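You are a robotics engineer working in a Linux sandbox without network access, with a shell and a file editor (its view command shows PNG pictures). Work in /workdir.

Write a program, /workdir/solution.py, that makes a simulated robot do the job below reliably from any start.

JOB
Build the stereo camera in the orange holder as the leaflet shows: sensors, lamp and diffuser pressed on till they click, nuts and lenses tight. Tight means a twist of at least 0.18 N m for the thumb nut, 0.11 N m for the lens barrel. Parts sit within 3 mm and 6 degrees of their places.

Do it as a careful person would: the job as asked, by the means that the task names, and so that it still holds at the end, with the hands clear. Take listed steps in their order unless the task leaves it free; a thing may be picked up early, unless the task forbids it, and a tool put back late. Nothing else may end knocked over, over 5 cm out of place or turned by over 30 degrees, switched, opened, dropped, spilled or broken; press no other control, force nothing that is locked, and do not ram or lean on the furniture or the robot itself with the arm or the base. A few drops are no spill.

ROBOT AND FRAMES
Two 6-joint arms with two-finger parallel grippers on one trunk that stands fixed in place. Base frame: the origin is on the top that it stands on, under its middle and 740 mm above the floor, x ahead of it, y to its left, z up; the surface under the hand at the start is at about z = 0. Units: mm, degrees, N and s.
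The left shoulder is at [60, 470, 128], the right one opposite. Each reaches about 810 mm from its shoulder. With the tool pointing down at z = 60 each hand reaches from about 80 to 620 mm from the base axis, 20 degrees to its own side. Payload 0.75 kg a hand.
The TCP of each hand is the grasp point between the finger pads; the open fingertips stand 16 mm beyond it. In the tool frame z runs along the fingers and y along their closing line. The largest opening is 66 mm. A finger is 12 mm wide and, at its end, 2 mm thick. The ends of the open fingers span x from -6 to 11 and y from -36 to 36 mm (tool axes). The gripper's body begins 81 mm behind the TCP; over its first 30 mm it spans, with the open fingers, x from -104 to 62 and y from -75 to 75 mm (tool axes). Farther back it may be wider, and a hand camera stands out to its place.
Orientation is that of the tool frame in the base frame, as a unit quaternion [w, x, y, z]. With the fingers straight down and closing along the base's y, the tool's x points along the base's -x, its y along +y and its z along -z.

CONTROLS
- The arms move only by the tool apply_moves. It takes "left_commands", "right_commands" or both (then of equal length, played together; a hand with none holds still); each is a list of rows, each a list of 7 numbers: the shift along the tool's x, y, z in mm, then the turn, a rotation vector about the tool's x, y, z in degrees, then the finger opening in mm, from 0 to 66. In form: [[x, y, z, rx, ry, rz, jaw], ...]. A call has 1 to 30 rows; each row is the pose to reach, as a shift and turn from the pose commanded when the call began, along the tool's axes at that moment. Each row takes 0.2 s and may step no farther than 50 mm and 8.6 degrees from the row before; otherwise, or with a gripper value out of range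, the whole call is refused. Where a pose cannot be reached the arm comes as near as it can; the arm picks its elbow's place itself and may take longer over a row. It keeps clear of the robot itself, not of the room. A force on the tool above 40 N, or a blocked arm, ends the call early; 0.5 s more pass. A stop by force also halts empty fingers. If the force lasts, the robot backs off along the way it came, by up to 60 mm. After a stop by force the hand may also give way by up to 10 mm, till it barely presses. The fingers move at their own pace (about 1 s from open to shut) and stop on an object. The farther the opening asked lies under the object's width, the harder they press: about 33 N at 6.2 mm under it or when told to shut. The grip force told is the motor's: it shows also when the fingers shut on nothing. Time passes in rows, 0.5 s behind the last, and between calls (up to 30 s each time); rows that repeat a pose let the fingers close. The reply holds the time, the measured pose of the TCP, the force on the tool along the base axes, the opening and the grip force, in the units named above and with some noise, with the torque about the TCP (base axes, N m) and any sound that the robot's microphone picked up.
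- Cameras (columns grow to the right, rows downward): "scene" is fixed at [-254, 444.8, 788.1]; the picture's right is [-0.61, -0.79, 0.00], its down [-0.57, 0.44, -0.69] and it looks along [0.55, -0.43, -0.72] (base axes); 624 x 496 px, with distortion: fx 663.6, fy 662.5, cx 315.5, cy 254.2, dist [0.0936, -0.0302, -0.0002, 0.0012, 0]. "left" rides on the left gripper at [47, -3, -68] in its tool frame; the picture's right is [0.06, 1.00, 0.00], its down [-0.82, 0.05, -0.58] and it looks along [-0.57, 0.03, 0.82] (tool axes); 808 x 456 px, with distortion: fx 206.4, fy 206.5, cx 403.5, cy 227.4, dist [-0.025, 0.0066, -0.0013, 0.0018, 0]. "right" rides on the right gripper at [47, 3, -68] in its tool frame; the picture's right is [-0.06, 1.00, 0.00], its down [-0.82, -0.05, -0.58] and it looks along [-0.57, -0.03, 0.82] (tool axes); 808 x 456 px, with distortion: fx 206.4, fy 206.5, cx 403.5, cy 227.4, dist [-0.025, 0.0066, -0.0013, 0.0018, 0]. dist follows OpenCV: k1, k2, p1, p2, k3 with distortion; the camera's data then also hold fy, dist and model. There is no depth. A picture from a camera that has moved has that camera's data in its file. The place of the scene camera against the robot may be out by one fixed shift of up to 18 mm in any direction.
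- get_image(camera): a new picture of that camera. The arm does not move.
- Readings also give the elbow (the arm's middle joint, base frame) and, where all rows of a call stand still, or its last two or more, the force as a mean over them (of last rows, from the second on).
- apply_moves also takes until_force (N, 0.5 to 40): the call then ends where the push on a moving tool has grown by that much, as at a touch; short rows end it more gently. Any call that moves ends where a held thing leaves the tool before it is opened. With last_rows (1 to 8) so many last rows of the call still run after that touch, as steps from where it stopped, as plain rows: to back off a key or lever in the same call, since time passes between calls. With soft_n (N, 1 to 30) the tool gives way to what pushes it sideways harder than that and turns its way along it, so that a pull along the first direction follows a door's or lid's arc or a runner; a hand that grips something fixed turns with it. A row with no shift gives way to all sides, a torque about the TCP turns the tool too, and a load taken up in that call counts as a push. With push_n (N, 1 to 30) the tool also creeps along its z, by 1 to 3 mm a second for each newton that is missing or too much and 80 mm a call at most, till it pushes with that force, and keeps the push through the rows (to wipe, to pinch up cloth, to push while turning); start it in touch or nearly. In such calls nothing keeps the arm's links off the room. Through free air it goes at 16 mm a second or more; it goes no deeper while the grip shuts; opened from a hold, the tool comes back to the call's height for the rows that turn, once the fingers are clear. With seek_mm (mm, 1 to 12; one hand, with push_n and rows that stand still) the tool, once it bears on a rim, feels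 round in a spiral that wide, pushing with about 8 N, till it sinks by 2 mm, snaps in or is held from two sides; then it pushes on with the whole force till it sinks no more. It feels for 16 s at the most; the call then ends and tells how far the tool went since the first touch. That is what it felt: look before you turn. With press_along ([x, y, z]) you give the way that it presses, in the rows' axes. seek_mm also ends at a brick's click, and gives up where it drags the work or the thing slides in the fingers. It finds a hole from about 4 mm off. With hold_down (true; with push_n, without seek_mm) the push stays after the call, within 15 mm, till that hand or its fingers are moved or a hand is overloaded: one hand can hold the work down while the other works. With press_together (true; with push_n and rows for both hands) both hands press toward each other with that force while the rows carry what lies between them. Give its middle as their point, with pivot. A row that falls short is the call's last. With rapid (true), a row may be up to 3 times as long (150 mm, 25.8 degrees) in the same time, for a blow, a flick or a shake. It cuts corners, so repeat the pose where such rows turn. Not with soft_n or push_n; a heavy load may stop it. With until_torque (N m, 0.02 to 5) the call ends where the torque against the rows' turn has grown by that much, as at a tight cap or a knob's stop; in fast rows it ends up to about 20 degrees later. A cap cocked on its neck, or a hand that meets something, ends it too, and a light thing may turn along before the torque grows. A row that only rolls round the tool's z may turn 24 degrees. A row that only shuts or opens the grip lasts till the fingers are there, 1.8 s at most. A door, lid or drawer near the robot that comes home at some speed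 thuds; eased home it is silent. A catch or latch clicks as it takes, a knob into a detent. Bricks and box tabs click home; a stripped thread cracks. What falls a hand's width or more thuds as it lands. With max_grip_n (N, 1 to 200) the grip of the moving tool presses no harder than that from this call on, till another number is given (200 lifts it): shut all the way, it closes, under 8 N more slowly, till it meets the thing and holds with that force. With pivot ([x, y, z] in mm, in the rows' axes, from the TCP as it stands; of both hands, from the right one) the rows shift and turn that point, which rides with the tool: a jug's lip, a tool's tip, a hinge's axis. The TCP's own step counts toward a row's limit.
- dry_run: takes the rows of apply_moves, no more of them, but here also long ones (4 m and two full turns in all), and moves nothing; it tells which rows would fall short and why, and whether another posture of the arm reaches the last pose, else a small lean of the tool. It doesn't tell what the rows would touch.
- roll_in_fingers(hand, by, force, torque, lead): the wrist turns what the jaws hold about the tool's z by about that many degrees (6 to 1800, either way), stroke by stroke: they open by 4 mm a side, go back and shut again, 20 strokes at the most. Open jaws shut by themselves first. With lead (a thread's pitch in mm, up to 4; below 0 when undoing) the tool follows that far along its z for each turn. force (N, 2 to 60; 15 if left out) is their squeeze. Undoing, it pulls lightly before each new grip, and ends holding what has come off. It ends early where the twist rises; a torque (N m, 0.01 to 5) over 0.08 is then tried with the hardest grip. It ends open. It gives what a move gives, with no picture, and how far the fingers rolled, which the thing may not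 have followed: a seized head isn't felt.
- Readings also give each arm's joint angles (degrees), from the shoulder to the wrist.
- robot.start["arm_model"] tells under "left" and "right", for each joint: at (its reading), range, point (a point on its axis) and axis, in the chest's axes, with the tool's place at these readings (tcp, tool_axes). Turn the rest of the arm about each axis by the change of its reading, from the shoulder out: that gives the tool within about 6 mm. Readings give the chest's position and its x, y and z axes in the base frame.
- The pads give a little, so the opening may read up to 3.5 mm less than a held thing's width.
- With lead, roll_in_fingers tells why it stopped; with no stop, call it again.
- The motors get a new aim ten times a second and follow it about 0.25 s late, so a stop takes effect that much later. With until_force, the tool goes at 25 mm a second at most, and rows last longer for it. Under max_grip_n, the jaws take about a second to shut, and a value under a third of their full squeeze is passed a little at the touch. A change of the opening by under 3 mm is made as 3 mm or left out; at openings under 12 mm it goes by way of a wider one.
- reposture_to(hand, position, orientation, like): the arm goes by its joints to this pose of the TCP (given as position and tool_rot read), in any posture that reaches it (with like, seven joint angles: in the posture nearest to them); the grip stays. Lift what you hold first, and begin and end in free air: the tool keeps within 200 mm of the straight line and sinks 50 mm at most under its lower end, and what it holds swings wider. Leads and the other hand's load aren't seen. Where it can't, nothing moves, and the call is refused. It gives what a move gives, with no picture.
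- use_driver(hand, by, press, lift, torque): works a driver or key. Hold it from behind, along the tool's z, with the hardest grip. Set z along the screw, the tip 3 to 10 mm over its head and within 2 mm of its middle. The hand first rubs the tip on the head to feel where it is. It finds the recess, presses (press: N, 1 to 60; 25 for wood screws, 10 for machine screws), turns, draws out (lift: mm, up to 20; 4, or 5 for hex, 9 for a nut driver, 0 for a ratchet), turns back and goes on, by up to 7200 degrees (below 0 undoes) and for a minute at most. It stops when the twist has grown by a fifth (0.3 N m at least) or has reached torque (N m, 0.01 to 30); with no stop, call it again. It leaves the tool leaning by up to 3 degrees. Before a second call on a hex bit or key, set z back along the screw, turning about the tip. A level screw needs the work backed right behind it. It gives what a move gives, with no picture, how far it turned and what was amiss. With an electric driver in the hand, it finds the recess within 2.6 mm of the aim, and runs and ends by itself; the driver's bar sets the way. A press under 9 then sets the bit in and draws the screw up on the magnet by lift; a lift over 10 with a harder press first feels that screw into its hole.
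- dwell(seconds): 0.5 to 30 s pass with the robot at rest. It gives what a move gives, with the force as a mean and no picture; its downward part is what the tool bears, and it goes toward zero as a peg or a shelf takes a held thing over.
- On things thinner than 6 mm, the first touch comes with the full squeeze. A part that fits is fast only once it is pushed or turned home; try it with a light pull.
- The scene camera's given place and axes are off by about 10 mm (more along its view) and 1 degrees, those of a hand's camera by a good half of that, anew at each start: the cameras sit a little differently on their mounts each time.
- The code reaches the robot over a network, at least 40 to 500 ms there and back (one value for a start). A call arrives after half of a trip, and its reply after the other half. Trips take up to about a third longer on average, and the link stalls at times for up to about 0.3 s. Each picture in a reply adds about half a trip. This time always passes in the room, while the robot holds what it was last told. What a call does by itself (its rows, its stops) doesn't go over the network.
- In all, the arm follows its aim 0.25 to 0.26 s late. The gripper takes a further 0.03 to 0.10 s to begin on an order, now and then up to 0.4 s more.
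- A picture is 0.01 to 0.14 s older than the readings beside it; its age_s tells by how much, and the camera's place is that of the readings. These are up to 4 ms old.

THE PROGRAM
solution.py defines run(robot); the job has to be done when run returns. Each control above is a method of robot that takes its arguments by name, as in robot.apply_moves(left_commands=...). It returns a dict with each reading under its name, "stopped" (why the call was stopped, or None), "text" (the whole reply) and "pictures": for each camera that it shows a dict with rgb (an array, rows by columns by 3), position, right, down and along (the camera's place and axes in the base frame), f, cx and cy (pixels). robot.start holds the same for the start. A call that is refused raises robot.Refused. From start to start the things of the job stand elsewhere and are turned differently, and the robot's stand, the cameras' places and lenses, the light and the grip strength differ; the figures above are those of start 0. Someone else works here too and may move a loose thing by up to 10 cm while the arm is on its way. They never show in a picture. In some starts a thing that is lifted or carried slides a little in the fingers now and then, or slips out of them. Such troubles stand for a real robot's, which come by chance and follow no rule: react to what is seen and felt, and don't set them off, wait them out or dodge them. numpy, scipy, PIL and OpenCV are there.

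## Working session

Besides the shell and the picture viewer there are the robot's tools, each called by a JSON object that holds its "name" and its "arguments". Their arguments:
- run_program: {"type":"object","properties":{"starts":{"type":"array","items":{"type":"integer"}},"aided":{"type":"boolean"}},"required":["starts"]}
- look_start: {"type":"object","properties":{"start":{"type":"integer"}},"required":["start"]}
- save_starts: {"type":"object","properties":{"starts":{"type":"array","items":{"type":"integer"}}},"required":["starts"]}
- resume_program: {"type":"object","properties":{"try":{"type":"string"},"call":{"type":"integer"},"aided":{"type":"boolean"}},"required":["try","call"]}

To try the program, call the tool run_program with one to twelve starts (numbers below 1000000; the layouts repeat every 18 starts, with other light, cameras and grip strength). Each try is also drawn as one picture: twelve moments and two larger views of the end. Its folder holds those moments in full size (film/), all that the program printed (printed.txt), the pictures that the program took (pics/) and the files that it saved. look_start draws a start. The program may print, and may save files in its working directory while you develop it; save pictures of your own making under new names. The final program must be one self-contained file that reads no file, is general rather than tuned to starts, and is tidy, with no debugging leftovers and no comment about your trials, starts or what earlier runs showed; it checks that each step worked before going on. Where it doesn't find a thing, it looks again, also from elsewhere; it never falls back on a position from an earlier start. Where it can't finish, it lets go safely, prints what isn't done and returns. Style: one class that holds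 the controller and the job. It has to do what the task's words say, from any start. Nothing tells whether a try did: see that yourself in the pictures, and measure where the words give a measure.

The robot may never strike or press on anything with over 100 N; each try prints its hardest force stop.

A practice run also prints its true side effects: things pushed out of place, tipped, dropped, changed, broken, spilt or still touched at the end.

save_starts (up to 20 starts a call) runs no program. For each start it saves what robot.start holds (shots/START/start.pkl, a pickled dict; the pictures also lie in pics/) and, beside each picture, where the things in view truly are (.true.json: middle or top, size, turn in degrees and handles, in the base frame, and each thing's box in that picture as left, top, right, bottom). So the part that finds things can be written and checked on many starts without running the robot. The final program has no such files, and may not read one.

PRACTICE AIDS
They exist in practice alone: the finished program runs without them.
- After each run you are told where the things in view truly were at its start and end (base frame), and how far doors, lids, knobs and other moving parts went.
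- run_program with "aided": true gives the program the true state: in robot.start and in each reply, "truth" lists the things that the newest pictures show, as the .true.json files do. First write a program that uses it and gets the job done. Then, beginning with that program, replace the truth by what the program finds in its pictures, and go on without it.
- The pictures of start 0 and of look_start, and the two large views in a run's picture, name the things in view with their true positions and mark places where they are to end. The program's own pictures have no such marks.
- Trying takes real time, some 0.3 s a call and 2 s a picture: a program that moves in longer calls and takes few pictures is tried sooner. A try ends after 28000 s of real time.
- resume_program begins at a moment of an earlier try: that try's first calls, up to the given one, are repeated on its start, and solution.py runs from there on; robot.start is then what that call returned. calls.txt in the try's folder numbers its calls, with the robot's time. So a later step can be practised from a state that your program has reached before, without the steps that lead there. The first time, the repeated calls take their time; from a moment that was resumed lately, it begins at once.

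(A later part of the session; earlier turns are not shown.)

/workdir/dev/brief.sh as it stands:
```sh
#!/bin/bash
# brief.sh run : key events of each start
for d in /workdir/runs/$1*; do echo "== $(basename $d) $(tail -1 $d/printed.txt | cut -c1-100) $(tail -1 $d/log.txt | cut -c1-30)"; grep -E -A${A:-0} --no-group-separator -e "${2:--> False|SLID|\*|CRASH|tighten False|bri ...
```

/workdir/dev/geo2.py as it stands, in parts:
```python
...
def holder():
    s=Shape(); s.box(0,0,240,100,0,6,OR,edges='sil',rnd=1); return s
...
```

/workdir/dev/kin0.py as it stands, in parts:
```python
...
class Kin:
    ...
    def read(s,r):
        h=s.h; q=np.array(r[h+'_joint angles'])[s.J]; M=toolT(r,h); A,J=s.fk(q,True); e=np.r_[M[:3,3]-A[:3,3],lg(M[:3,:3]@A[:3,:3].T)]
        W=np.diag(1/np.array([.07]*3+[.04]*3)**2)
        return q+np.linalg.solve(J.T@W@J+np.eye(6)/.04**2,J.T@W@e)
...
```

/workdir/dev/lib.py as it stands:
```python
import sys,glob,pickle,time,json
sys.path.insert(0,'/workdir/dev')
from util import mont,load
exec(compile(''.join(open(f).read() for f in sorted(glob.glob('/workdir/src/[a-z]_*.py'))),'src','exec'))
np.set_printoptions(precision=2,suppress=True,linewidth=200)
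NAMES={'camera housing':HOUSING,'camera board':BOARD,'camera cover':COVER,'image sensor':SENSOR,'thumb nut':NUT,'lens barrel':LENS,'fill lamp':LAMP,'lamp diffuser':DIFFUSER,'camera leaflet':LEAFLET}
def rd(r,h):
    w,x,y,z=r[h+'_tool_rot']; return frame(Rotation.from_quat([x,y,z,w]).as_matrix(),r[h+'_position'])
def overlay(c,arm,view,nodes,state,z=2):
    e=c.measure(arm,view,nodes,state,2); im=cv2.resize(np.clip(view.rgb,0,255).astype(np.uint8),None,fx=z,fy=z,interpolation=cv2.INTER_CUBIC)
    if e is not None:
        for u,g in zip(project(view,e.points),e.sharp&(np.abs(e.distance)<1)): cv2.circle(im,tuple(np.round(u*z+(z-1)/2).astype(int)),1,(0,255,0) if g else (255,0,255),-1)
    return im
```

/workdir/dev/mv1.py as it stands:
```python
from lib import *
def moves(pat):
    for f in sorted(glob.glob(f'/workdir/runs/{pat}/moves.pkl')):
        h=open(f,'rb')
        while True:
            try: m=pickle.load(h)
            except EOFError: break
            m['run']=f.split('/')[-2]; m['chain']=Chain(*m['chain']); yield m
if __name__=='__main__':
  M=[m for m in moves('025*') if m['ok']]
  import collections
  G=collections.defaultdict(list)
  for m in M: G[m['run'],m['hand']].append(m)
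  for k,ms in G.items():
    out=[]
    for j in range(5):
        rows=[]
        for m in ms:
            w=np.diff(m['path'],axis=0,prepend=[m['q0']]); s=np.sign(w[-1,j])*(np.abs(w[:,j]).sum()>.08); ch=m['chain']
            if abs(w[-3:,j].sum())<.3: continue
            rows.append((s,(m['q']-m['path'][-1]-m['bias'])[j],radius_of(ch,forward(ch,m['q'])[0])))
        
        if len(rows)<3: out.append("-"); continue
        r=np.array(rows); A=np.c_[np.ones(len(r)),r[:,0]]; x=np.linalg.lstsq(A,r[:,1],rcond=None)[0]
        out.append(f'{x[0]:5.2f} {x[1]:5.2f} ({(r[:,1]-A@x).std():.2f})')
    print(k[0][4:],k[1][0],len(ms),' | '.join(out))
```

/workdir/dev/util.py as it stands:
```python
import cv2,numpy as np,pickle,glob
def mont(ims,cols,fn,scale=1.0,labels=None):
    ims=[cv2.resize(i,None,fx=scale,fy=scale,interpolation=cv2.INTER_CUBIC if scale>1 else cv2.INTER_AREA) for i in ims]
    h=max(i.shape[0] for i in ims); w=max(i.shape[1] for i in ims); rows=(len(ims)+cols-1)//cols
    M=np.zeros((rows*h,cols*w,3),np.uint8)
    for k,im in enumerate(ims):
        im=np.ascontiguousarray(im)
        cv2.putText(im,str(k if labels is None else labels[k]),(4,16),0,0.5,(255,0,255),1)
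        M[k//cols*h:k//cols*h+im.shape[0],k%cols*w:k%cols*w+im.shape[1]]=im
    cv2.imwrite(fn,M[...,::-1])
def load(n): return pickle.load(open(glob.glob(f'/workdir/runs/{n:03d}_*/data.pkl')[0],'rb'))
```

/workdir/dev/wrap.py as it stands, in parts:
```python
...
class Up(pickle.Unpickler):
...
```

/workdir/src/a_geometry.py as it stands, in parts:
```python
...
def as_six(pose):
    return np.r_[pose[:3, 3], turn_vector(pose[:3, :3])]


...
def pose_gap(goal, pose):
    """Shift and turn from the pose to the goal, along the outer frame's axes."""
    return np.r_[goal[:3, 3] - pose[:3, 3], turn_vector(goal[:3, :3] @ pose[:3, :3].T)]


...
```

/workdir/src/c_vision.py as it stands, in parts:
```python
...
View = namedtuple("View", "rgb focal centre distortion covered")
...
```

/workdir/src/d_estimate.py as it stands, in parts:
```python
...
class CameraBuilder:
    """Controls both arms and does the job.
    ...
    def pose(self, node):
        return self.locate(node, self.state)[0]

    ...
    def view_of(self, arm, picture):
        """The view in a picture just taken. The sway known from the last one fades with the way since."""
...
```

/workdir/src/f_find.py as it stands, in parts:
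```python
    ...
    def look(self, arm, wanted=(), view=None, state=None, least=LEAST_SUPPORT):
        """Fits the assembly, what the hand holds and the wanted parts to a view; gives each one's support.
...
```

{"name": "run_program", "arguments": {"starts": [9,13,14,15,17,54,65,70], "aided": true}}

```text
start 9: the program ran to its end; ended at 926 s after 486 calls; force stops 0; side effects: none; picture: runs/033_start9/film.png
truly, at the start (base frame, mm): camera housing middle [322.0, 379.0, 24.0], turned -61.0 degrees; camera board middle [51.0, 205.0, 8.0], turned 54.0 degrees; camera cover middle [274.0, -191.0, 15.0], turned -123.0 degrees; image sensor middle [470.0, 519.0, 7.0], turned 128.0 degrees; thumb nut middle [47.0, -162.0, 6.0], turned -163.0 degrees; lens barrel middle [113.0, -89.0, 14.0], turned -174.0 degrees; image sensor middle [219.0, 166.0, 7.0], turned -111.0 degrees; thumb nut middle [179.0, 51.0, 6.0], turned -178.0 degrees; lens barrel middle [232.0, 92.0, 14.0], turned 90.0 degrees; fill lamp middle [124.0, 80.0, 11.0], turned -35.0 degrees; lamp diffuser middle [145.0, -257.0, 8.0], turned -153.0 degrees; camera leaflet middle [539.0, 130.0, 133.0], turned -90.0 degrees
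truly, at the end (base frame, mm): camera housing middle [291.0, 129.0, 32.0], turned -90.0 degrees; camera cover middle [291.0, 129.0, 36.0], turned 90.0 degrees; thumb nut middle [291.0, 47.0, 51.0], turned 166.0 degrees; lens barrel middle [290.0, 93.0, 59.0], turned 177.0 degrees; thumb nut middle [291.0, 211.0, 51.0], turned 175.0 degrees; lens barrel middle [291.0, 165.0, 59.0], turned 118.0 degrees; fill lamp middle [291.0, 129.0, 55.0], turned -16.0 degrees; lamp diffuser middle [291.0, 129.0, 69.0], turned 146.0 degrees; camera leaflet middle [539.0, 130.0, 133.0], turned -90.0 degrees
The camera is built.

start 13: the program ran to its end; ended at 1037 s after 479 calls; force stops 0; side effects: none; picture: runs/033_start13/film.png
truly, at the start (base frame, mm): camera housing middle [477.0, 365.0, 24.0], turned 36.0 degrees; camera board middle [153.0, 69.0, 8.0], turned 40.0 degrees; camera cover middle [344.0, -206.0, 15.0], turned 83.0 degrees; image sensor middle [106.0, 276.0, 7.0], turned -146.0 degrees; thumb nut middle [407.0, -353.0, 6.0], turned -169.0 degrees; lens barrel middle [80.0, -120.0, 14.0], turned 66.0 degrees; image sensor middle [180.0, 188.0, 7.0], turned -175.0 degrees; thumb nut middle [357.0, 7.0, 6.0], turned -80.0 degrees; lens barrel middle [423.0, -265.0, 14.0], turned 3.0 degrees; fill lamp middle [201.0, -275.0, 11.0], turned 72.0 degrees; lamp diffuser middle [202.0, -101.0, 8.0], turned 82.0 degrees; camera leaflet middle [529.0, 33.0, 133.0], turned -94.0 degrees
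truly, at the end (base frame, mm): camera housing middle [290.0, 29.0, 32.0], turned -90.0 degrees; camera cover middle [290.0, 29.0, 36.0], turned 90.0 degrees; thumb nut middle [290.0, -53.0, 51.0], turned -141.0 degrees; lens barrel middle [290.0, -7.0, 59.0], turned 58.0 degrees; thumb nut middle [290.0, 111.0, 51.0], turned -97.0 degrees; lens barrel middle [290.0, 65.0, 59.0], turned 98.0 degrees; fill lamp middle [290.0, 29.0, 55.0], turned 37.0 degrees; lamp diffuser middle [290.0, 29.0, 69.0], turned 100.0 degrees
The camera is built.

start 14: the program ran to its end; ended at 890 s after 479 calls; force stops 0; side effects: none; picture: runs/033_start14/film.png
truly, at the start (base frame, mm): camera housing middle [45.0, 179.0, 24.0], turned -89.0 degrees; camera board middle [235.0, 359.0, 8.0], turned 16.0 degrees; camera cover middle [330.0, -23.0, 15.0], turned 97.0 degrees; image sensor middle [312.0, 108.0, 7.0], turned 134.0 degrees; thumb nut middle [268.0, -199.0, 6.0], turned -21.0 degrees; lens barrel middle [231.0, -475.0, 14.0], turned -95.0 degrees; image sensor middle [230.0, 189.0, 7.0], turned -45.0 degrees; thumb nut middle [178.0, -34.0, 6.0], turned -30.0 degrees; lens barrel middle [137.0, -355.0, 14.0], turned -50.0 degrees; lamp diffuser middle [343.0, -228.0, 8.0], turned -33.0 degrees; camera leaflet middle [489.0, -20.0, 133.0], turned -90.0 degrees
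truly, at the end (base frame, mm): camera housing middle [240.0, -20.0, 32.0], turned -90.0 degrees; camera cover middle [240.0, -20.0, 36.0], turned 90.0 degrees; thumb nut middle [240.0, -102.0, 51.0], turned -32.0 degrees; lens barrel middle [240.0, 16.0, 59.0], turned -28.0 degrees; thumb nut middle [240.0, 62.0, 51.0], turned -41.0 degrees; lens barrel middle [240.0, -56.0, 59.0], turned 61.0 degrees; fill lamp middle [240.0, -20.0, 55.0], turned -112.0 degrees; lamp diffuser middle [240.0, -20.0, 69.0], turned -50.0 degrees
The camera is built.

start 15: the program ran to its end; ended at 971 s after 507 calls; force stops 0; side effects: none; picture: runs/033_start15/film.png
truly, at the start (base frame, mm): camera housing middle [-4.0, 281.0, 24.0], turned 67.0 degrees; camera board middle [208.0, 363.0, 8.0], turned 64.0 degrees; camera cover middle [485.0, -253.0, 15.0], turned -56.0 degrees; image sensor middle [347.0, 115.0, 7.0], turned -93.0 degrees; thumb nut middle [137.0, 71.0, 6.0], turned -170.0 degrees; lens barrel middle [126.0, -280.0, 14.0], turned 124.0 degrees; image sensor middle [474.0, 427.0, 7.0], turned 67.0 degrees; thumb nut middle [198.0, 74.0, 6.0], turned -119.0 degrees; lens barrel middle [374.0, -246.0, 14.0], turned 154.0 degrees; fill lamp middle [166.0, -9.0, 11.0], turned -106.0 degrees; lamp diffuser middle [329.0, -378.0, 8.0], turned -101.0 degrees; camera leaflet middle [502.0, 132.0, 133.0], turned -99.0 degrees
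truly, at the end (base frame, mm): camera housing middle [290.0, 80.0, 32.0], turned 90.0 degrees; camera cover middle [290.0, 80.0, 36.0], turned -90.0 degrees; thumb nut middle [290.0, -2.0, 51.0], turned 140.0 degrees; lens barrel middle [290.0, 44.0, 59.0], turned 81.0 degrees; thumb nut middle [290.0, 162.0, 51.0], turned -126.0 degrees; lens barrel middle [290.0, 116.0, 59.0], turned -176.0 degrees; fill lamp middle [290.0, 80.0, 55.0], turned -79.0 degrees; lamp diffuser middle [290.0, 80.0, 69.0], turned -115.0 degrees; camera leaflet middle [502.0, 132.0, 133.0], turned -99.0 degrees
The camera is built.

start 17: the program ran to its end; ended at 1064 s after 525 calls; force stops 0; side effects: none; picture: runs/033_start17/film.png
truly, at the start (base frame, mm): camera housing middle [215.0, 257.0, 24.0], turned 147.0 degrees; camera board middle [374.0, 335.0, 8.0], turned 93.0 degrees; camera cover middle [596.0, -324.0, 15.0], turned -85.0 degrees; image sensor middle [253.0, 115.0, 7.0], turned -55.0 degrees; thumb nut middle [314.0, -81.0, 6.0], turned 106.0 degrees; lens barrel middle [475.0, -368.0, 14.0], turned 161.0 degrees; image sensor middle [443.0, 268.0, 7.0], turned 51.0 degrees; thumb nut middle [248.0, 2.0, 6.0], turned -44.0 degrees; lens barrel middle [446.0, -156.0, 14.0], turned 88.0 degrees; fill lamp middle [169.0, -24.0, 11.0], turned -122.0 degrees; lamp diffuser middle [100.0, -257.0, 8.0], turned -27.0 degrees; camera leaflet middle [617.0, 49.0, 133.0], turned -91.0 degrees
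truly, at the end (base frame, mm): camera housing middle [391.0, 29.0, 32.0], turned 90.0 degrees; camera cover middle [391.0, 29.0, 36.0], turned -90.0 degrees; thumb nut middle [391.0, -53.0, 51.0], turned 86.0 degrees; lens barrel middle [391.0, -7.0, 59.0], turned -142.0 degrees; thumb nut middle [391.0, 111.0, 51.0], turned -43.0 degrees; lens barrel middle [391.0, 65.0, 59.0], turned 162.0 degrees; fill lamp middle [391.0, 29.0, 55.0], turned -99.0 degrees; lamp diffuser middle [391.0, 29.0, 69.0], turned -99.0 degrees
The camera is built.

start 54: the program ran to its end; ended at 1194 s after 582 calls; force stops 0; side effects: none; picture: runs/033_start54/film.png
truly, at the start (base frame, mm): camera housing middle [132.0, 188.0, 24.0], turned -130.0 degrees; camera board middle [311.0, 212.0, 8.0], turned -56.0 degrees; camera cover middle [376.0, -246.0, 15.0], turned -85.0 degrees; image sensor middle [412.0, 130.0, 7.0], turned 37.0 degrees; thumb nut middle [227.0, -75.0, 6.0], turned -1.0 degrees; lens barrel middle [178.0, -365.0, 14.0], turned 51.0 degrees; image sensor middle [462.0, 266.0, 7.0], turned 33.0 degrees; thumb nut middle [227.0, -468.0, 6.0], turned -120.0 degrees; lens barrel middle [415.0, -78.0, 14.0], turned -175.0 degrees; fill lamp middle [462.0, -1.0, 11.0], turned 164.0 degrees; lamp diffuser middle [206.0, -128.0, 8.0], turned -179.0 degrees; camera leaflet middle [589.0, -20.0, 133.0], turned -90.0 degrees
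truly, at the end (base frame, mm): camera housing middle [341.0, -20.0, 32.0], turned -90.0 degrees; camera cover middle [341.0, -20.0, 36.0], turned -90.0 degrees; image sensor middle [341.0, 16.0, 33.0], turned 0.0 degrees; thumb nut middle [341.0, 62.0, 51.0], turned -1.0 degrees; lens barrel middle [341.0, -56.0, 59.0], turned 61.0 degrees; thumb nut middle [341.0, -102.0, 51.0], turned -81.0 degrees; lens barrel middle [341.0, 16.0, 59.0], turned -132.0 degrees; fill lamp middle [341.0, -20.0, 55.0], turned 153.0 degrees; lamp diffuser middle [341.0, -20.0, 69.0], turned 178.0 degrees
The camera is built.

start 65: the program ran to its end; ended at 1536 s after 625 calls; force stops 1, the hardest at 48 N; side effects: none; picture: runs/033_start65/film.png
truly, at the start (base frame, mm): camera housing middle [83.0, 328.0, 24.0], turned -173.0 degrees; camera board middle [260.0, 427.0, 8.0], turned 112.0 degrees; camera cover middle [391.0, -186.0, 15.0], turned -157.0 degrees; image sensor middle [375.0, 469.0, 7.0], turned -152.0 degrees; thumb nut middle [239.0, -272.0, 6.0], turned 71.0 degrees; lens barrel middle [174.0, -226.0, 14.0], turned 133.0 degrees; image sensor middle [150.0, 159.0, 7.0], turned -44.0 degrees; thumb nut middle [267.0, -29.0, 6.0], turned 50.0 degrees; lens barrel middle [140.0, 63.0, 14.0], turned 33.0 degrees; lamp diffuser middle [155.0, -8.0, 8.0], turned -169.0 degrees; camera leaflet middle [464.0, 134.0, 133.0], turned -93.0 degrees
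truly, at the end (base frame, mm): camera housing middle [240.0, 130.0, 32.0], turned -90.0 degrees; camera cover middle [240.0, 129.0, 37.0], turned -90.0 degrees; thumb nut middle [252.0, -310.0, 13.0], turned 18.0 degrees; lens barrel middle [174.0, -226.0, 14.0], turned 133.0 degrees; thumb nut middle [241.0, 212.0, 51.0], turned 45.0 degrees; lens barrel middle [140.0, 63.0, 14.0], turned 33.0 degrees; lamp diffuser middle [155.0, -8.0, 8.0], turned -169.0 degrees; camera leaflet middle [464.0, 134.0, 133.0], turned -93.0 degrees
Not done: a nut is not in place; a lens is not in place; a lens is not in place; a lamp is not in place; a diffuser is not in place.

start 70: the program ran to its end; ended at 1158 s after 573 calls; force stops 0; side effects: none; picture: runs/033_start70/film.png
truly, at the start (base frame, mm): camera housing middle [200.0, 381.0, 24.0], turned 90.0 degrees; camera board middle [210.0, 78.0, 8.0], turned -14.0 degrees; camera cover middle [393.0, -333.0, 15.0], turned 58.0 degrees; image sensor middle [521.0, 381.0, 7.0], turned -133.0 degrees; thumb nut middle [454.0, 100.0, 6.0], turned -19.0 degrees; lens barrel middle [188.0, -44.0, 14.0], turned 133.0 degrees; image sensor middle [459.0, 367.0, 7.0], turned 5.0 degrees; thumb nut middle [248.0, -303.0, 6.0], turned 93.0 degrees; lens barrel middle [468.0, -19.0, 14.0], turned 162.0 degrees; fill lamp middle [309.0, -79.0, 11.0], turned 69.0 degrees; lamp diffuser middle [473.0, -144.0, 8.0], turned 145.0 degrees; camera leaflet middle [640.0, 34.0, 133.0], turned -91.0 degrees
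truly, at the end (base frame, mm): camera housing middle [390.0, 30.0, 32.0], turned 90.0 degrees; camera cover middle [390.0, 30.0, 36.0], turned 90.0 degrees; thumb nut middle [390.0, 112.0, 51.0], turned -33.0 degrees; lens barrel middle [390.0, 66.0, 59.0], turned 166.0 degrees; thumb nut middle [390.0, -52.0, 51.0], turned 77.0 degrees; lens barrel middle [390.0, -6.0, 59.0], turned -167.0 degrees; fill lamp middle [390.0, 30.0, 55.0], turned -38.0 degrees; lamp diffuser middle [390.0, 30.0, 69.0], turned -98.0 degrees
The camera is built.
```

```bash
cd /workdir; N=22 W=150 dev/brief.sh 033 '-> False|SLID|\*|CRASH|tighten False|lowered False|seated False'; cat > dev/final_truth.py <<'E'
import glob,pickle,sys
for d in sorted(glob.glob(f'/workdir/runs/{sys.argv[1]}*')):
    fs=sorted(glob.glob(d+'/fit*.pkl')); T={}
    for f in fs[-2:]:
        for t in pickle.load(open(f,'rb'))['truth'] or []: T[t['name'],round(t['centre'][0]/25),round(t['centre'][1]/25)]=t
    print(d.split('/')[-1],*[f"{t['name'].split()[1][:4]}:{t['foot_top_z'][0]}/t{t['tilt']}".replace('.0','') for k,t in sorted(T.items()) if 'leaf' not in t['name']])
E
python3 dev/final_truth.py 033
```

```text
== 033_start13 The camera is built. 479 1037s END
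== 033_start14 The camera is built. 479 890s END
67 130s pick l sensor [315.1 103.1  -0.   -0.    0.   45.3] grip21.5/9 -> False F[ 0.  0. -0.] w35.9 g0.1
456 847s   SLID True [ 1.1 -0.  -2.6  0.   0.6  0. ] w 16.8
== 033_start15 The camera is built. 507 971s END
23 48s   SLID True [ -1.4  -0.1   0.6   0.7 -10.    0.1] w 53.4
26 56s   SLID True [ -1.9  -0.    1.   -0.2 -13.   -0.1] w 53.4
487 936s   SLID True [-0.5 -0.  -0.1 -0.   0.   0. ] w 16.8
== 033_start17 The camera is built. 525 1064s END
38 79s   SLID True [-0.7 -0.1 -0.3  0.  -0.5 -0.2] w 53.8
43 90s   SLID True [-0.7 -0.  -0.   0.2 -0.3  0.2] w 53.8
56 118s   SLID True [-0.1 -0.   3.4  0.1  0.  -0.2] w 23.0
79 162s   SLID True [-0.1 -0.   2.4  0.1 -1.1 -0.2] w 20.7
260 529s   SLID True [ 0.4  0.2 -1.1 -0.1  0.3  0. ] w 24.6
403 815s   SLID True [-1.4  0.   0.6  0.  -3.9 -0. ] w 26.9
408 828s   SLID True [-1.4 -0.1 -1.8 -0.   0.6 -0. ] w 26.3
503 1021s   SLID True [-0.2 -0.1  0.2 -0.1 -0.  -0. ] w 16.5
505 1025s   SLID True [ 0.4 -0.2 -0.5 -0.2  0.9  0. ] w 16.5
== 033_start54 The camera is built. 582 1194s END
47 106s lay  -> False 
47 106s install l housing [ 1.7 -0.3 19.5 -0.2 -4.5  0.1] holder [340.3 -20.7   0.    0.   -0.   89.9] [0. 0. 8.] gap [-340.4   22.8  -21.6  124.8 -12
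163 348s pick r sensor [ 178.3    1.5    0.     0.     0.  -179.8] grip21.5/1 -> False F[-1. -3. -0.] w35.9 g0.1
203 426s    * apply_moves stopped in row 6 (right hand): the held thing left the tool; the commanded pose is now the measured one {}
203 426s   SLID False [0. 0. 0. 0. 0. 0.] w 0.0
203 426s install r cover [ 3.1  0.  22.9 -0.   0.  -0. ] housing [ 0.  -0.8  7.8  0.  -0.  -0.2] [ 0.  0. 14.] gap [-375.5  241.1  -40.8  132.2 -121.7
554 1138s   SLID True [ 0.7  0.2 -2.9  0.2 -6.7 -0. ] w 16.8
== 033_start65 Not done: a nut is not in place; a lens is not in place; a lens is not in place; a lamp is not in pl 625 1535s END
160 372s   SLID True [ 0.5  0.3 -0.7 -0.2  0.2  0.1] w 53.8
210 484s   SLID True [ 1.6  0.1 -1.   0.2 17.   0. ] w 24.4
216 501s    * apply_moves stopped in row 9 (left hand): the force on the tool passed its limit at 48 N (the readings are from after the  {}
282 647s    * apply_moves stopped in row 5 (right hand): the held thing left the tool; the commanded pose is now the measured one {}
282 647s travel r [195. -45.  55.] gap [-46.  201.7 -64.2   0.3   0.1  33.2] -> False 
282 647s   SLID False [0. 0. 0. 0. 0. 0.] w 0.0
289 659s inspect r nut None -> False 
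372 878s inspect r nut None -> False 
455 1095s inspect r nut None -> False 
538 1311s inspect r nut None -> False 
621 1527s inspect r nut None -> False 
== 033_start70 The camera is built. 573 1158s END
505 1020s   SLID True [ 1.3 -0.  -0.2  0.2  6.4  0. ] w 16.6
== 033_start9 The camera is built. 486 926s END
29 60s   SLID True [ 0.4  0.1 -1.   0.4  0.2  0. ] w 53.7
463 886s   SLID True [ 0.2 -0.5 -0.7 -0.3  0.1  0. ] w 17.0
465 888s   SLID True [ 0.9  0.2 -0.7  0.1  1.1 -0. ] w 17.0
033_start13 boar:24/t0 cove:22/t0 hous:8/t0 lamp:45/t0 sens:26/t0 sens:26/t0 diff:61/t0 barr:45/t0 barr:45/t0 nut:45/t0 nut:45/t0
033_start14 boar:24/t0 cove:22/t0 hous:8/t0 lamp:45/t0 sens:26/t0 sens:26/t0 diff:61/t0 barr:45/t0 barr:45/t0 nut:45/t0 nut:45/t0
033_start15 boar:24/t0 cove:22/t0 hous:8/t0 lamp:45/t0 sens:26/t0 sens:26/t0 diff:61/t0 barr:45/t0 barr:45/t0 nut:45/t0 nut:45/t0
033_start17 boar:24/t0 cove:22/t0 hous:8/t0 lamp:45/t0 sens:26/t0 sens:26/t0 diff:61/t0 barr:45/t0 barr:45/t0 nut:45/t0 nut:45/t0
033_start54 boar:24/t0 cove:22/t0 hous:8/t0 lamp:45/t0 sens:26/t0 sens:26/t0 diff:61/t0 barr:45/t0 barr:45/t0 nut:45/t0 nut:45/t0
033_start65 boar:24/t0 cove:22/t0 hous:8/t0 sens:26/t0 sens:26/t0 diff:0/t0 barr:0/t0 barr:0/t0 nut:-5/t90 nut:45/t0
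033_start70 boar:24/t0 cove:22/t0 hous:8/t0 lamp:45/t0 sens:26/t0 sens:26/t0 diff:61/t0 barr:45/t0 barr:45/t0 nut:45/t0 nut:45/t0
033_start9 boar:24/t0 cove:22/t0 hous:8/t0 lamp:45/t0 sens:26/t0 diff:61/t0 barr:45/t0 barr:45/t0 nut:45/t0 nut:45/t0
```

```bash
cd /workdir && grep -E "^(19[5-9]|20[0-9]|21[0-9]|22[0-9]) " runs/033_start65/log.txt | cut -c1-200;  grep -E "^(27[3-9]|28[0-9]) " runs/033_start65/log.txt | cut -c1-190
```

```text
195 453s travel l [265. -28.  43.] gap [-0.4 -0.3 -1.6  0.2  0.1 -0.3] -> True 
196 453s   fit l d [ 0.  -0.1 -0.1 -0.  -0.  -0. ] hold:0.99 cove:0.57 nut:0.87
202 466s pick l nut [ -0.5  -0.   19.5   0.3  -0.  180. ] grip24.5/1 -> True F[-2.  4. -2.] w24.8 g25.2
203 466s   fit l d [-0. -0.  0. -0. -0. -0.] hold:1.00 hous:0.08 cove:0.61 nut:0.91
204 471s travel l [240. 211.  99.] gap [ 0.   0.8 -1.1  0.  -0.   0.2] -> True 
205 471s   fit l d [ 0.1  0.1  0.3 -0.   0.   0. ] hold:1.00 hous:0.91 cove:0.78 nut:0.94
205 471s MARK high nut
207 475s   fit l d [ 0.   0.1  0.1 -0.   0.   0. ] hold:0.85 hous:0.87 cove:0.81 nut:0.96
208 477s    hover [-0.6 -0.2 13.9  0.1  0.2  0.1] F[ 2. -2. -2.] w24.8 g24.8
209 484s    wiggled [-0.3 -0.3  3.5 -0.1  0.2  0.1] F[ 1. -0. 10.] w24.4 g24.7
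210 484s   fit l d [-0.   0.2  0.   0.  -0.  -0. ] hold:0.79 hous:0.91 cove:0.81 nut:0.57
210 484s   fit l d [-0.   0.2  0.1  0.  -0.  -0. ] hold:0.79 hous:0.91 cove:0.81 nut:1.00
210 484s   SLID True [ 1.6  0.1 -1.   0.2 17.   0. ] w 24.4
212 488s   fit l d [-0.2  0.1 -0.1 -0.   0.  -0. ] hold:0.95 hous:0.82 cove:0.69 nut:0.98
212 488s    hover [-0.3  0.1 15.6  0.1 -0.4 -0.1] F[ 2. -3.  0.] w24.4 g25.1
213 495s    wiggled [-1.2  0.3  3.9  0.   0.4  0.1] F[ 2. -2. 12.] w24.4 g24.9
214 495s   fit l d [ 0.1 -0.1 -0.1 -0.  -0.  -0. ] hold:1.00 hous:0.37 cove:0.75 nut:0.78
214 495s    lowered True [-1.5 -0.3  3.7  0.  -2.2 -0. ] F[ 2. -2. 12.] w24.4 g24.9
214 495s    truth [239, -272]z0 71 t0 [241, 211]z48 62 t8
216 501s    * apply_moves stopped in row 9 (left hand): the force on the tool passed its limit at 48 N (the readings are from after the  {}
222 511s bear_down l 3 -> 7.8 F[ 0.  4. -1.] w24.2 g25.3
222 511s   from tool [-3.9  2.3 24.7] F[ 0.  4. -1.] w24.2 g25.3
223 516s   stroke 283 True 0.01 h 4.0 tool [-1.2 -0.6 24.4] F[ 2.  5. -4.] w24.2 g25.2
227 522s   fit l d [ 0.2 -0.  -0.1  0.  -0.1  0.1] hold:1.00 cove:0.99 nut:0.83
229 526s   from tool [-0.9 -0.6 24.3] F[ 4. -4.  4.] w24.4 g25.3
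273 628s travel r [ 221. -271.  115.] gap [-0.3  1.2  1.8  0.1 -0.   0.1] -> True 
274 628s   fit r d [-1.1 -1.1 -1.2 -0.2  0.  -0. ] hold:0.94 hous:0.08 cove:0.58 nut:0.98
274 628s inspect r nut [ 236.5 -273.    -0.     0.     0.    37.4] -> True 
275 633s travel r [ 237. -273.   43.] gap [-0.2  1.7  0.7  0.2 -0.2  0.2] -> True 
276 633s   fit r d [-0.2 -0.3 -0.2  0.  -0.   0. ] nut:0.98
281 644s pick r nut [  0.3  -0.1  19.5   0.    0.1 -30. ] grip24.5/9 -> True F[ 1.  1. -2.] w25.0 g25.0
282 647s    * apply_moves stopped in row 5 (right hand): the held thing left the tool; the commanded pose is now the measured one {}
282 647s travel r [195. -45.  55.] gap [-46.  201.7 -64.2   0.3   0.1  33.2] -> False 
282 647s   SLID False [0. 0. 0. 0. 0. 0.] w 0.0
284 651s leave_behind r -> None F[ 2.  2. -0.] w37.0 g0.0
284 651s put_down r -> None F[ 2.  2. -0.] w37.0 g0.0
284 651s bring_near  nut [ 240.9 -246.7    0.     0.     0.    41.8] -> None 
286 655s travel r [ 226. -250.  115.] gap [ 0.8 -0.2 -0.1 -0.1 -0.1  0.1] -> True 
287 655s   fit r d [ 0.  -0.1 -0.1 -0.1 -0.   0. ] hold:1.00 hous:0.24 cove:0.40 nut:0.28
288 659s travel r [ 175. -331.  155.] gap [ 0.1 -0.8  1.1  0.  -0.  -0.3] -> True 
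289 659s   fit r d [-0.1 -0.1 -0.2  0.   0.  -0. ] nut:0.38
289 659s inspect r nut None -> False 
289 659s bring_near  nut None -> None 
```

```bash
cd /workdir && grep -E "^(2[0-9]|3[0-9]|4[0-9]|5[0-9]|6[0-9]|7[0-5]) " runs/033_start54/log.txt | cut -c1-160;  grep -E "^(15[7-9]|16[0-3]) " runs/033_start54/log.txt | cut -c1-160; grep -E "^(6[1-7]) " runs/033_start14/log.txt | cut -c1-160
```

```text
22 51s pick l housing [ 3.2 -0.  19.6  0.   0.1 -0. ] grip54/1 -> True F[-0. -0. -3.] w53.8 g32.6
23 51s   fit l d [ 0.  0. -0.  0.  0.  0.] hold:0.88 hous:0.81
24 56s travel l [341. -17.  62.] gap [ -0.9   2.5 -11.6   1.2   0.5  -0.2] -> True 
25 56s   fit l d [-0.7 -0.3 -0.2 -0.  -0.   0. ] hold:0.29 hous:0.81
25 56s MARK high housing
27 60s   fit l d [ 1.6  0.5 -1.6 -0.   0.1 -0. ] hold:0.56 hous:0.81
30 66s    hover [-0.6 -0.7 14.9 -0.1  0.2 -0. ] F[ 4. -7. -1.] w53.8 g32.2
31 72s    wiggled [-1.8  1.   2.4 -0.1  0.5 -0.2] F[-6. 10.  4.] w53.8 g32.5
32 72s   fit l d [ 0.1 -0.1  0.1 -0.   0.  -0. ] hold:0.72 hous:0.82
32 72s    lowered True [-1.9  0.7  2.2  0.   1.5 -0.2] F[-6. 10.  4.] w53.8 g32.5
32 72s    truth [340, -24]z8 -90 t3
35 77s bear_down l 4 -> 17.1 F[ 2. -5.  1.] w53.8 g32.1
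36 77s   fit l d [ 0.  -0.1  0.2 -0.   0.  -0. ] hold:0.72 hous:0.80
36 77s    hover [-1.3  0.3  2.  -0.2  1.5 -0.1] F[ 2. -5.  1.] w53.8 g32.1
37 84s    wiggled [ 0.6  0.4  1.5  0.1 -0.1 -0.2] F[-4.  7.  7.] w53.8 g32.1
40 88s bear_down l 4 -> 16.3 F[-7. 11. -2.] w53.8 g31.4
41 88s   fit l d [-0.  -0.1  0.2 -0.   0.  -0. ] hold:0.70 hous:0.80
41 88s    hover [-0.3  0.1  2.6  0.   1.6  0. ] F[-7. 11. -2.] w53.8 g31.4
42 95s    wiggled [-3.6 -0.   1.9 -0.2  0.6 -0.2] F[-5.  7.  5.] w53.8 g31.5
45 100s bear_down l 4 -> 17.9 F[-9. 14. -3.] w53.8 g32.3
46 100s   fit l d [-0.1  0.   0.2  0.1  0.   0. ] hold:0.40 hous:0.78
46 100s    hover [-0.8  0.   3.9 -0.1  1.5 -0.1] F[-9. 14. -3.] w53.8 g32.3
47 106s    wiggled [-3.9  0.1  2.1 -0.2  0.5 -0.2] F[ 4. -8. 10.] w53.8 g32.1
47 106s lay  -> False 
47 106s install l housing [ 1.7 -0.3 19.5 -0.2 -4.5  0.1] holder [340.3 -20.7   0.    0.   -0.   89.9] [0. 0. 8.] gap [-340.4   22.8  -21.6  124.8 -125.3   -3.9
49 115s travel l [181.   1.  55.] gap [ 0.5 -1.   3.3 -0.4  0.  -0. ] -> True 
50 115s   fit l d [ 0.5 -0.   0.7 -0.1 -0.2 -0. ] hold:1.00 hous:0.77
53 121s bear_down l 4 -> 14.6 F[ 0.  2. -2.] w53.8 g31.6
55 126s leave_behind l -> None F[ 2. -1. -0.] w65.5 g0.0
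55 126s put_down l -> None F[ 2. -1. -0.] w65.5 g0.0
57 135s travel l [230. 400. 190.] gap [ 1.2 -1.   0.5  0.2 -0.2  0.2] -> True 
58 140s travel r [166.   1. 170.] gap [-0.8  1.1 -0.5  0.1 -0.1  0.2] -> True 
59 140s   fit r d [ 0.6  0.  -1.4 -0.1  0.3  0.1] hold:0.99 hous:0.95
59 140s inspect r housing [180.2   0.2  -0.   -0.   -0.   60.5] -> True 
60 145s travel r [182.   3.  43.] gap [ 2.2  0.3  2.7  0.1 -0.2  0. ] -> True 
61 145s   fit r d [ 1.2  0.2 -0.4 -0.2  0.1  0. ] hold:1.00 hous:0.73
64 152s pick r housing [ 4.  0. 19.  0. -0.  0.] grip54/1 -> True F[ 0.  4. -2.] w53.8 g32.4
65 152s   fit r d [-0.4 -0.1 -0.1  0.  -0.  -0. ] hold:0.92 hous:0.82
66 158s travel r [340. -15.  61.] gap [ 0.6  2.2  2.8  0.5 -0.2  0.3] -> True 
67 158s   fit r d [-0.  0. -0. -0. -0.  0.] hold:0.95 hous:0.83
67 158s MARK high housing
69 160s   fit r d [-0.3  0.2  0.4  0.1  0.  -0.1] hold:0.99 hous:0.83
72 166s    hover [-0.5  0.1 13.4 -0.   0.1 -0. ] F[ 2.  3. -1.] w53.8 g32.3
73 172s    wiggled [ 0.2 -0.2 -1.   0.  -0.1  0.1] F[ 6. 10. 10.] w53.8 g32.3
74 172s   fit r d [ 0.1 -0.1  0.1 -0.  -0.   0. ] hold:0.96 hous:0.84
74 172s    lowered True [ 0.1 -0.1 -0.7  0.2 -0.5 -0. ] F[ 6. 10. 10.] w53.8 g32.3
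74 172s    truth [340, -20]z8 -90 t0
158 336s leave_behind l -> None F[ 0. -1. -0.] w33.9 g0.0
158 336s put_down l -> None F[ 0. -1. -0.] w33.9 g0.0
158 336s bring_near  sensor [179.4   1.5   0.    0.    0.   90.2] -> None 
159 340s travel l [230. 400. 190.] gap [-0.4  2.   1.6 -0.2 -0.2 -0.1] -> True 
160 345s travel r [164.   1. 115.] gap [ 2.1 -3.5 -1.8 -0.  -0.1  0.1] -> True 
161 345s   fit r d [ 0.1 -0.2 -0.1 -0.  -0.1  0. ] hold:0.96 hous:0.76 boar:0.90 sens:1.00 sens:1.00
161 345s inspect r sensor [ 178.3    1.5    0.     0.     0.  -179.8] -> True 
162 348s travel r [181.   1.  45.] gap [ 1.5  1.3 -1.5 -0.1  0.1 -0.2] -> True 
163 348s   fit r d [ 0.  -0.1 -0.1  0.   0.  -0. ] hold:1.00 hous:0.31 boar:0.97 sens:0.83
163 348s pick r sensor [ 178.3    1.5    0.     0.     0.  -179.8] grip21.5/1 -> False F[-1. -3. -0.] w35.9 g0.1
63 119s   fit l d [-0.1 -0.  -0.2  0.1  0.   0. ] hold:1.00 hous:0.97 boar:0.87
63 119s   seated True board 0.87 [ 0.3  0.2 -0.4  0.  -0.1 -0.3]
63 119s   seated True board 0.87 [ 0.3  0.2 -0.4  0.  -0.1 -0.3]
63 119s   seated True board 0.87 [ 0.3  0.2 -0.4  0.  -0.1 -0.3]
63 119s    truth [239, -20]z24 -90 t0
63 119s install l board [ -0.3  -0.2  16.    0.    0.  179.7] housing [ 0.6  0.6  7.8  0.1  0.  -0.1] [ 0.  0. 16.] gap [-238.4   24.7  -74.4  179.9   -1.6   -0
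63 119s MARK task 2 sensor
64 123s travel l [332. 100. 115.] gap [ 1.2 -1.3 -0.9  0.4  0.2 -0.3] -> True 
65 123s   fit l d [-0.1 -0.2 -0.1  0.  -0.  -0. ] hold:0.77 hous:0.80 boar:0.98 sens:0.83
65 123s inspect l sensor [315.1 103.1  -0.   -0.    0.   45.3] -> True 
66 130s travel l [317. 101.  44.] gap [-1.6 -1.8 -1.5 -0.  -0.  -0.2] -> True 
67 130s   fit l d [-0.1 -0.  -0.1 -0.1 -0.  -0. ] hold:0.70 hous:0.86 boar:0.87
67 130s pick l sensor [315.1 103.1  -0.   -0.    0.   45.3] grip21.5/9 -> False F[ 0.  0. -0.] w35.9 g0.1
67 130s bring_near  sensor [315.1 103.1  -0.   -0.    0.   45.3] -> None 
```

```bash
cd /workdir
cd dev; cat show.py; python3 show.py 033_start54 154,40,500,330 1 2 23 25 27 32
```

```text
import sys,pickle,glob,cv2,numpy as np
from util import mont
# show.py run x0,y0,w,h zoom cols n1 n2 ...
d=glob.glob(f'/workdir/runs/{sys.argv[1]}*')[0]; x,y,w,h=map(int,sys.argv[2].split(',')); z=float(sys.argv[3]); ims=[]; L=[]
for n in sys.argv[5:]:
    dd=d
    if ':' in n: dd=glob.glob(f'/workdir/runs/{n.split(":")[0]}*')[0]; n=n.split(':')[1]
    r=pickle.load(open(f'{dd}/fit{int(n.rstrip("r")):04d}.pkl','rb')); im=cv2.resize(r['rgb'][y:y+h,x:x+w],None,fx=z,fy=z,interpolation=cv2.INTER_CUBIC)
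    if r['dots'] and not n.endswith('r'):
        for u,g in zip(*r['dots']): cv2.circle(im,tuple(np.round((u-[x,y])*z+(z-1)/2).astype(int)),1,(0,255,0) if g else (255,0,255),-1)
    ims.append(im); L.append(n)
mont(ims,int(sys.argv[4]),'/workdir/v/a.png',labels=L)
```

View /workdir/v/a.png

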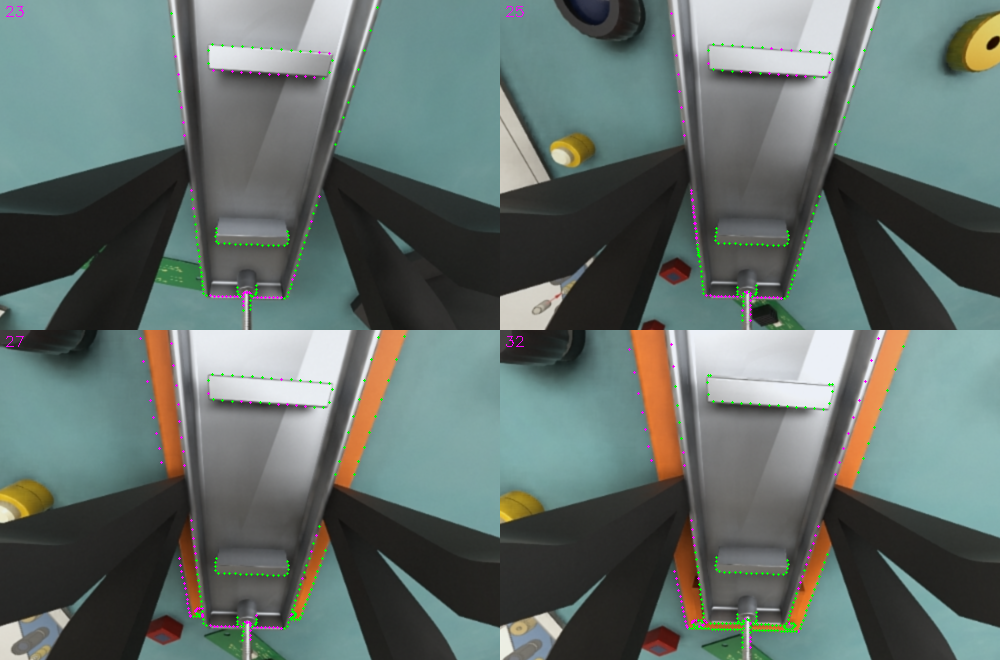

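```bash
cd /workdir && cat dev/mv5.py; python3 dev/mv5.py 033_start54 22 33; grep -E "^([0-9]|1[0-9]|2[0-2]) " runs/033_start54/log.txt | grep fit | cut -c1-120; for d in runs/033_* runs/027_* runs/026_*; do echo $(basename $d) $(grep -B2 -A4 "MARK high housing" $d/log.txt | head -7| grep -E "fit|travel" | sed 's/.*fit . d//; s/.*travel/T/; s/hous.*//; s/-> True//' | tr -s ' ' | head -3); done
```

```text
from mv1 import *
run,a,b=sys.argv[1],int(sys.argv[2]),int(sys.argv[3])
for m in moves(run):
  if a<=m['n']<=b:
    ch=m['chain']; P=forward(ch,m['q'])[0]; g=pose_gap(P,forward(ch,m['path'][-1])[0]); w=pose_gap(forward(ch,m['path'][-1])[0],forward(ch,m['q0'])[0]); u=P[:2,3]-ch.points[0,:2]; r=norm(u); u/=r; R=np.array([[u[0],u[1],0],[-u[1],u[0],0],[0,0,1]])
    print(m['n'],m['by'][:5],'want',(m['path'][-1]-m['q0'])[[0,1,2,4]],(R@w[:3]).round(1),'err',(m['q']-m['path'][-1])[[0,1,2,4]],(R@g[:3]).round(1),'lag',None if m['c'] is None else (m['q']-m['c'])[[0,1,2,4]],round(m['q'][2]),round(r))
22 glide want [ 0.   -5.46 -3.16  8.62] [ 0.1 -0.4 40.3] err [ 0.23  0.25  0.18 -0.26] [-0.5 -1.1 -2. ] lag [ 0.2   0.98  0.55 -0.25] 128 288
24 trave want [-15.39  51.21 -82.42  30.75] [286.4  77.7   3.6] err [-0.02 -0.9  -0.51  0.1 ] [ 2.6 -0.4 11.6] lag [-0.05  0.8  -0.12  0.09] 45 567
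26 glide want [-0.03  1.54  3.12 -3.39] [ -2.6   1.  -31.5] err [ 0.1   0.59 -0.33  0.11] [ 0.  -0.1 -4.1] lag [0.07 2.26 0.04 0.11] 48 564
28 nudge want [ 0.08 -0.47 -0.1   0.2 ] [ 0.5 -1.5  5.1] err [ 0.08  0.4  -0.49  0.25] [ 0.5 -1.  -1.4] lag [ 0.05  2.1  -0.15  0.27] 48 565
29 nudge want [-0.08 -0.68  0.49 -0.25] [-0.1  1.   4.2] err [ 0.1   0.5  -0.01 -0.04] [-0.6 -0.5 -4.9] lag [ 0.08  2.23  0.31 -0.01] 48 565
30 nudge want [-0.18 -0.65  0.01  0.04] [0.8 1.3 6.4] err [ 0.05  0.41 -0.23  0.05] [ 0.2 -0.4 -2.9] lag [0.04 2.17 0.09 0.08] 48 566
33 glide want [ 0.13  1.29 -1.87  1.89] [-0.8  1.3 -3.1] err [ 0.13 -0.38  0.14 -0.14] [ 0.5 -1.4  3. ] lag [ 0.13  1.4   0.46 -0.11] 48 565
0 0s   fit l d [ 1.   3.4  3.1  0.6 -0.7  0.2] hold:1.00
0 0s   fit r d [-10.    0.9   2.    0.8   2.8   0.2] hold:0.99
8 14s   fit l d [-3.  -1.3 -1.  -0.2 -0.1  1.5] hold:0.99
10 18s   fit r d [3.4 1.2 0.4 0.1 0.1 0.4] hold:0.99
17 39s   fit l d [ 1.  -1.8  1.6  0.1 -0.3 -0.2] hold:0.98 hous:0.89
19 44s   fit l d [-0.5  0.3 -0.4 -0.1 -0.  -0.1] hold:0.33 hous:0.78
033_start13 T l [292. 23. 62.] gap [ 0.6 -0.5 2.7 -0.3 -0.1 -0. ] [-0.5 0.3 0.4 0.1 -0. 0. ] hold:0.90 [-0.4 0.1 0.4 -0. 0.1 0.1] hold:0.94
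033_start14 T l [243. -29. 61.] gap [ 0.2 -0.3 3.3 -0.4 -0.2 0.3] [ 0.7 0.2 0. -0. 0. -0. ] hold:1.00 [-0.3 -0.2 0.1 -0. -0. 0. ] hold:0.96
033_start15 [0.5 0.1 0.1 0.1 0. 0. ] hold:0.92 [-0. -0.2 0.2 0. -0.1 0. ] hold:0.76 [ 0. -0.1 0. 0.1 0. 0.1] hold:0.78
033_start17 T l [388. 26. 61.] gap [-0.2 -1.5 2.9 -0.4 -0. -0.2] [1.6 0.9 0. 0. 0. 0.1] hold:1.00 [ 0.4 0.3 -0.2 0. 0.1 0.1] hold:0.99
033_start54 T l [341. -17. 62.] gap [ -0.9 2.5 -11.6 1.2 0.5 -0.2] [-0.7 -0.3 -0.2 -0. -0. 0. ] hold:0.29 [ 1.6 0.5 -1.6 -0. 0.1 -0. ] hold:0.56
033_start65 T l [238. 126. 61.] gap [ 1.2 -0.4 1.3 -0.2 -0. 0.1] [-0.1 -0. 0. 0. 0. 0. ] hold:1.00 [-0.1 0. -0. 0. -0. 0. ] hold:1.00
033_start70 T l [392. 30. 62.] gap [-1. -1.1 1.9 -0.3 -0.1 -0.1] [ 0.4 0.1 -0.2 -0. -0. 0. ] hold:0.69 [ 0.3 -0.1 0.2 0. -0. 0. ] hold:1.00
033_start9 T l [286. 128. 60.] gap [ 0.9 0.4 0.6 0.1 -0.2 -0. ] [-0.3 -0.4 -0.4 0. 0. 0.1] hold:0.52 [ 0.3 -0.2 -0.2 -0. 0.1 -0. ] hold:0.96
027_start54 T l [342. -21. 62.] gap [-0.2 0.4 -3.9 0.1 0.3 -0.1] [ 0.1 -0.2 -0.2 -0.1 -0. 0.1] hold:1.00 [-0.1 0. 0.2 -0. 0. -0. ] hold:0.98
027_start57 T r [391. -24. 61.] gap [0.8 0.6 1. 0.1 0. 0.2] [ 0.2 0.1 0. 0. -0. 0. ] hold:0.93 [-0.2 -0.3 -0.7 -0. 0.1 -0. ] hold:1.00
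027_start60 T r [329. -25. 61.] gap [-0.2 1.8 1. 0.5 -0. 0.1] [ 0.3 0.1 -0.1 0. -0. -0. ] hold:0.64 [ 0.5 0.1 0.2 -0. -0. -0. ] hold:0.99
027_start62 [-0. -0.1 -0.1 -0.1 0. -0.1] hold:0.89 [-0. 0.1 -0.2 0.1 0.1 0. ] hold:1.00 [ 0. -0. 0. 0. -0. -0.] hold:1.00
027_start64 T l [294. 31. 61.] gap [-0.2 1. 2.2 -0.1 -0.1 0.2] [-0.1 0.3 0.1 0.1 0. -0.1] hold:1.00 [ 0. -0.1 -0.3 0.1 0. -0. ] hold:0.97
027_start65
027_start66 T r [391. -22. 61.] gap [ 0.6 0.7 3.6 0.4 -0.2 -0.2] [ 0. 0. -0.1 -0. -0. 0. ] hold:0.98 [ 0.2 -0. 0.2 -0. 0. -0. ] hold:0.97
027_start70
026_start1 T l [347. 128. 61.] gap [ 0.4 -1. 1.7 -0.3 -0.2 -0. ] [ 0.1 0. -0. 0. -0. -0. ] hold:0.97 [ 0.3 -0.3 -0.7 0.1 0. 0.1] hold:1.00
026_start40 [-0. -0.1 -0.2 -0. 0. -0. ] hold:0.95 [ 0.1 -0.1 -0.3 0. -0. -0. ] hold:1.00 [ 0.1 -0.1 -0.2 0. -0. -0. ] hold:1.00
026_start41 [ 0. 0.2 0.2 0. 0. -0. ] hold:1.00 [-0.1 0. -0.3 0.1 0.1 0. ] hold:0.92 [ 0. 0.1 -0.1 0.1 0. 0. ] hold:0.71
026_start43 T l [386. 131. 61.] gap [-2.2 1. 2.1 -0.3 0. -0.1] [-0.4 -0.1 -0. -0.1 0.1 -0.5] hold:0.90 [-0.2 0.3 0.2 0. -0. -0.1] hold:0.95
```

```bash
cd /workdir && cat > dev/replay.py <<'E'
import sys; sys.path.insert(0,'/workdir/dev')
from lib import *
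exec(open('/workdir/dev/wrap.py').read().split('class Spy')[0])
def restore(path):
    S=Up(open('/workdir/runs/'+path,'rb')).load(); c=CameraBuilder.__new__(CameraBuilder); c.__dict__.update(S); return c
def record(run,n):
    r=pickle.load(open(f'/workdir/runs/{run}/fit{n:04d}.pkl','rb')); f,cc,d,cov=r['view']
    r['v']=View(r['rgb'].astype(np.float32),f,cc,d,np.unpackbits(cov)[:r['rgb'][...,0].size].reshape(r['rgb'].shape[:2])); return r
def fade(c,arm,joints):
    arm.joints=joints; g=globals(); mv=g['make_view']; g['make_view']=lambda *a:None
    CameraBuilder.view_of.__globals__['make_view']=lambda *a:None; c.view_of(arm,None); CameraBuilder.view_of.__globals__['make_view']=mv; g['make_view']=mv
E
cat > dev/t1.py <<'E'
from replay import *
ims=[]
for slack in (0,1.5,3):
    c=restore('033_start54/25.pkl'); arm=c.arms[0]
    for n in (27,32):
        r=record('033_start54',n); fade(c,arm,r['joints']); s=arm.tool.slot; before=c.pose(arm.tool)
        c.doubt[s,s]+=(slack*np.array([1,1,1,.25,.25,.25]))**2
        t=time.time(); c.look(arm,view=r['v']); h=c.parts[0]
        print(slack,n,round(time.time()-t,2),pose_gap(c.pose(arm.tool),before),c.holder.support,h.support,as_six(inv(c.pose(c.holder))@c.pose(h)))
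        if slack!=1.5: ims.append(overlay(c,arm,r['v'],[c.holder,h],c.state,1)[:400,230:580])
mont(ims,4,'/workdir/v/a.png')
E
cd dev && python3 t1.py
```

```text
0 27 0.05 [ 1.53  0.46 -1.6  -0.01  0.05 -0.01] 0.5633802816901409 0.8322147651006712 [ 1.23 -1.02 16.34 -0.01 -0.41 -0.01]
0 32 0.05 [ 0.07 -0.08  0.12 -0.01  0.05 -0.02] 0.7333333333333333 0.609271523178808 [-2.02  0.81 10.53  0.01  0.48 -0.25]
1.5 27 0.05 [ 2.08 -1.68 -0.11 -0.06  0.09  0.09] 0.9722222222222222 0.8187919463087249 [-1.89 -2.14 17.83  0.09 -0.38  0.02]
1.5 32 0.05 [ 0.27 -0.07 -0.25  0.    0.22 -0.03] 0.9905660377358491 0.609271523178808 [-4.76 -0.09 11.68  0.26  0.49 -0.24]
3 27 0.05 [ 2.26 -2.16 -0.04  0.01  0.23  0.1 ] 0.9861111111111112 0.825503355704698 [-2.22 -2.21 17.89  0.22 -0.45  0.02]
3 32 0.05 [ 0.32  0.26 -0.28 -0.06  0.27 -0.01] 0.9809523809523809 0.609271523178808 [-4.71 -0.16 11.69  0.42  0.49 -0.23]
```

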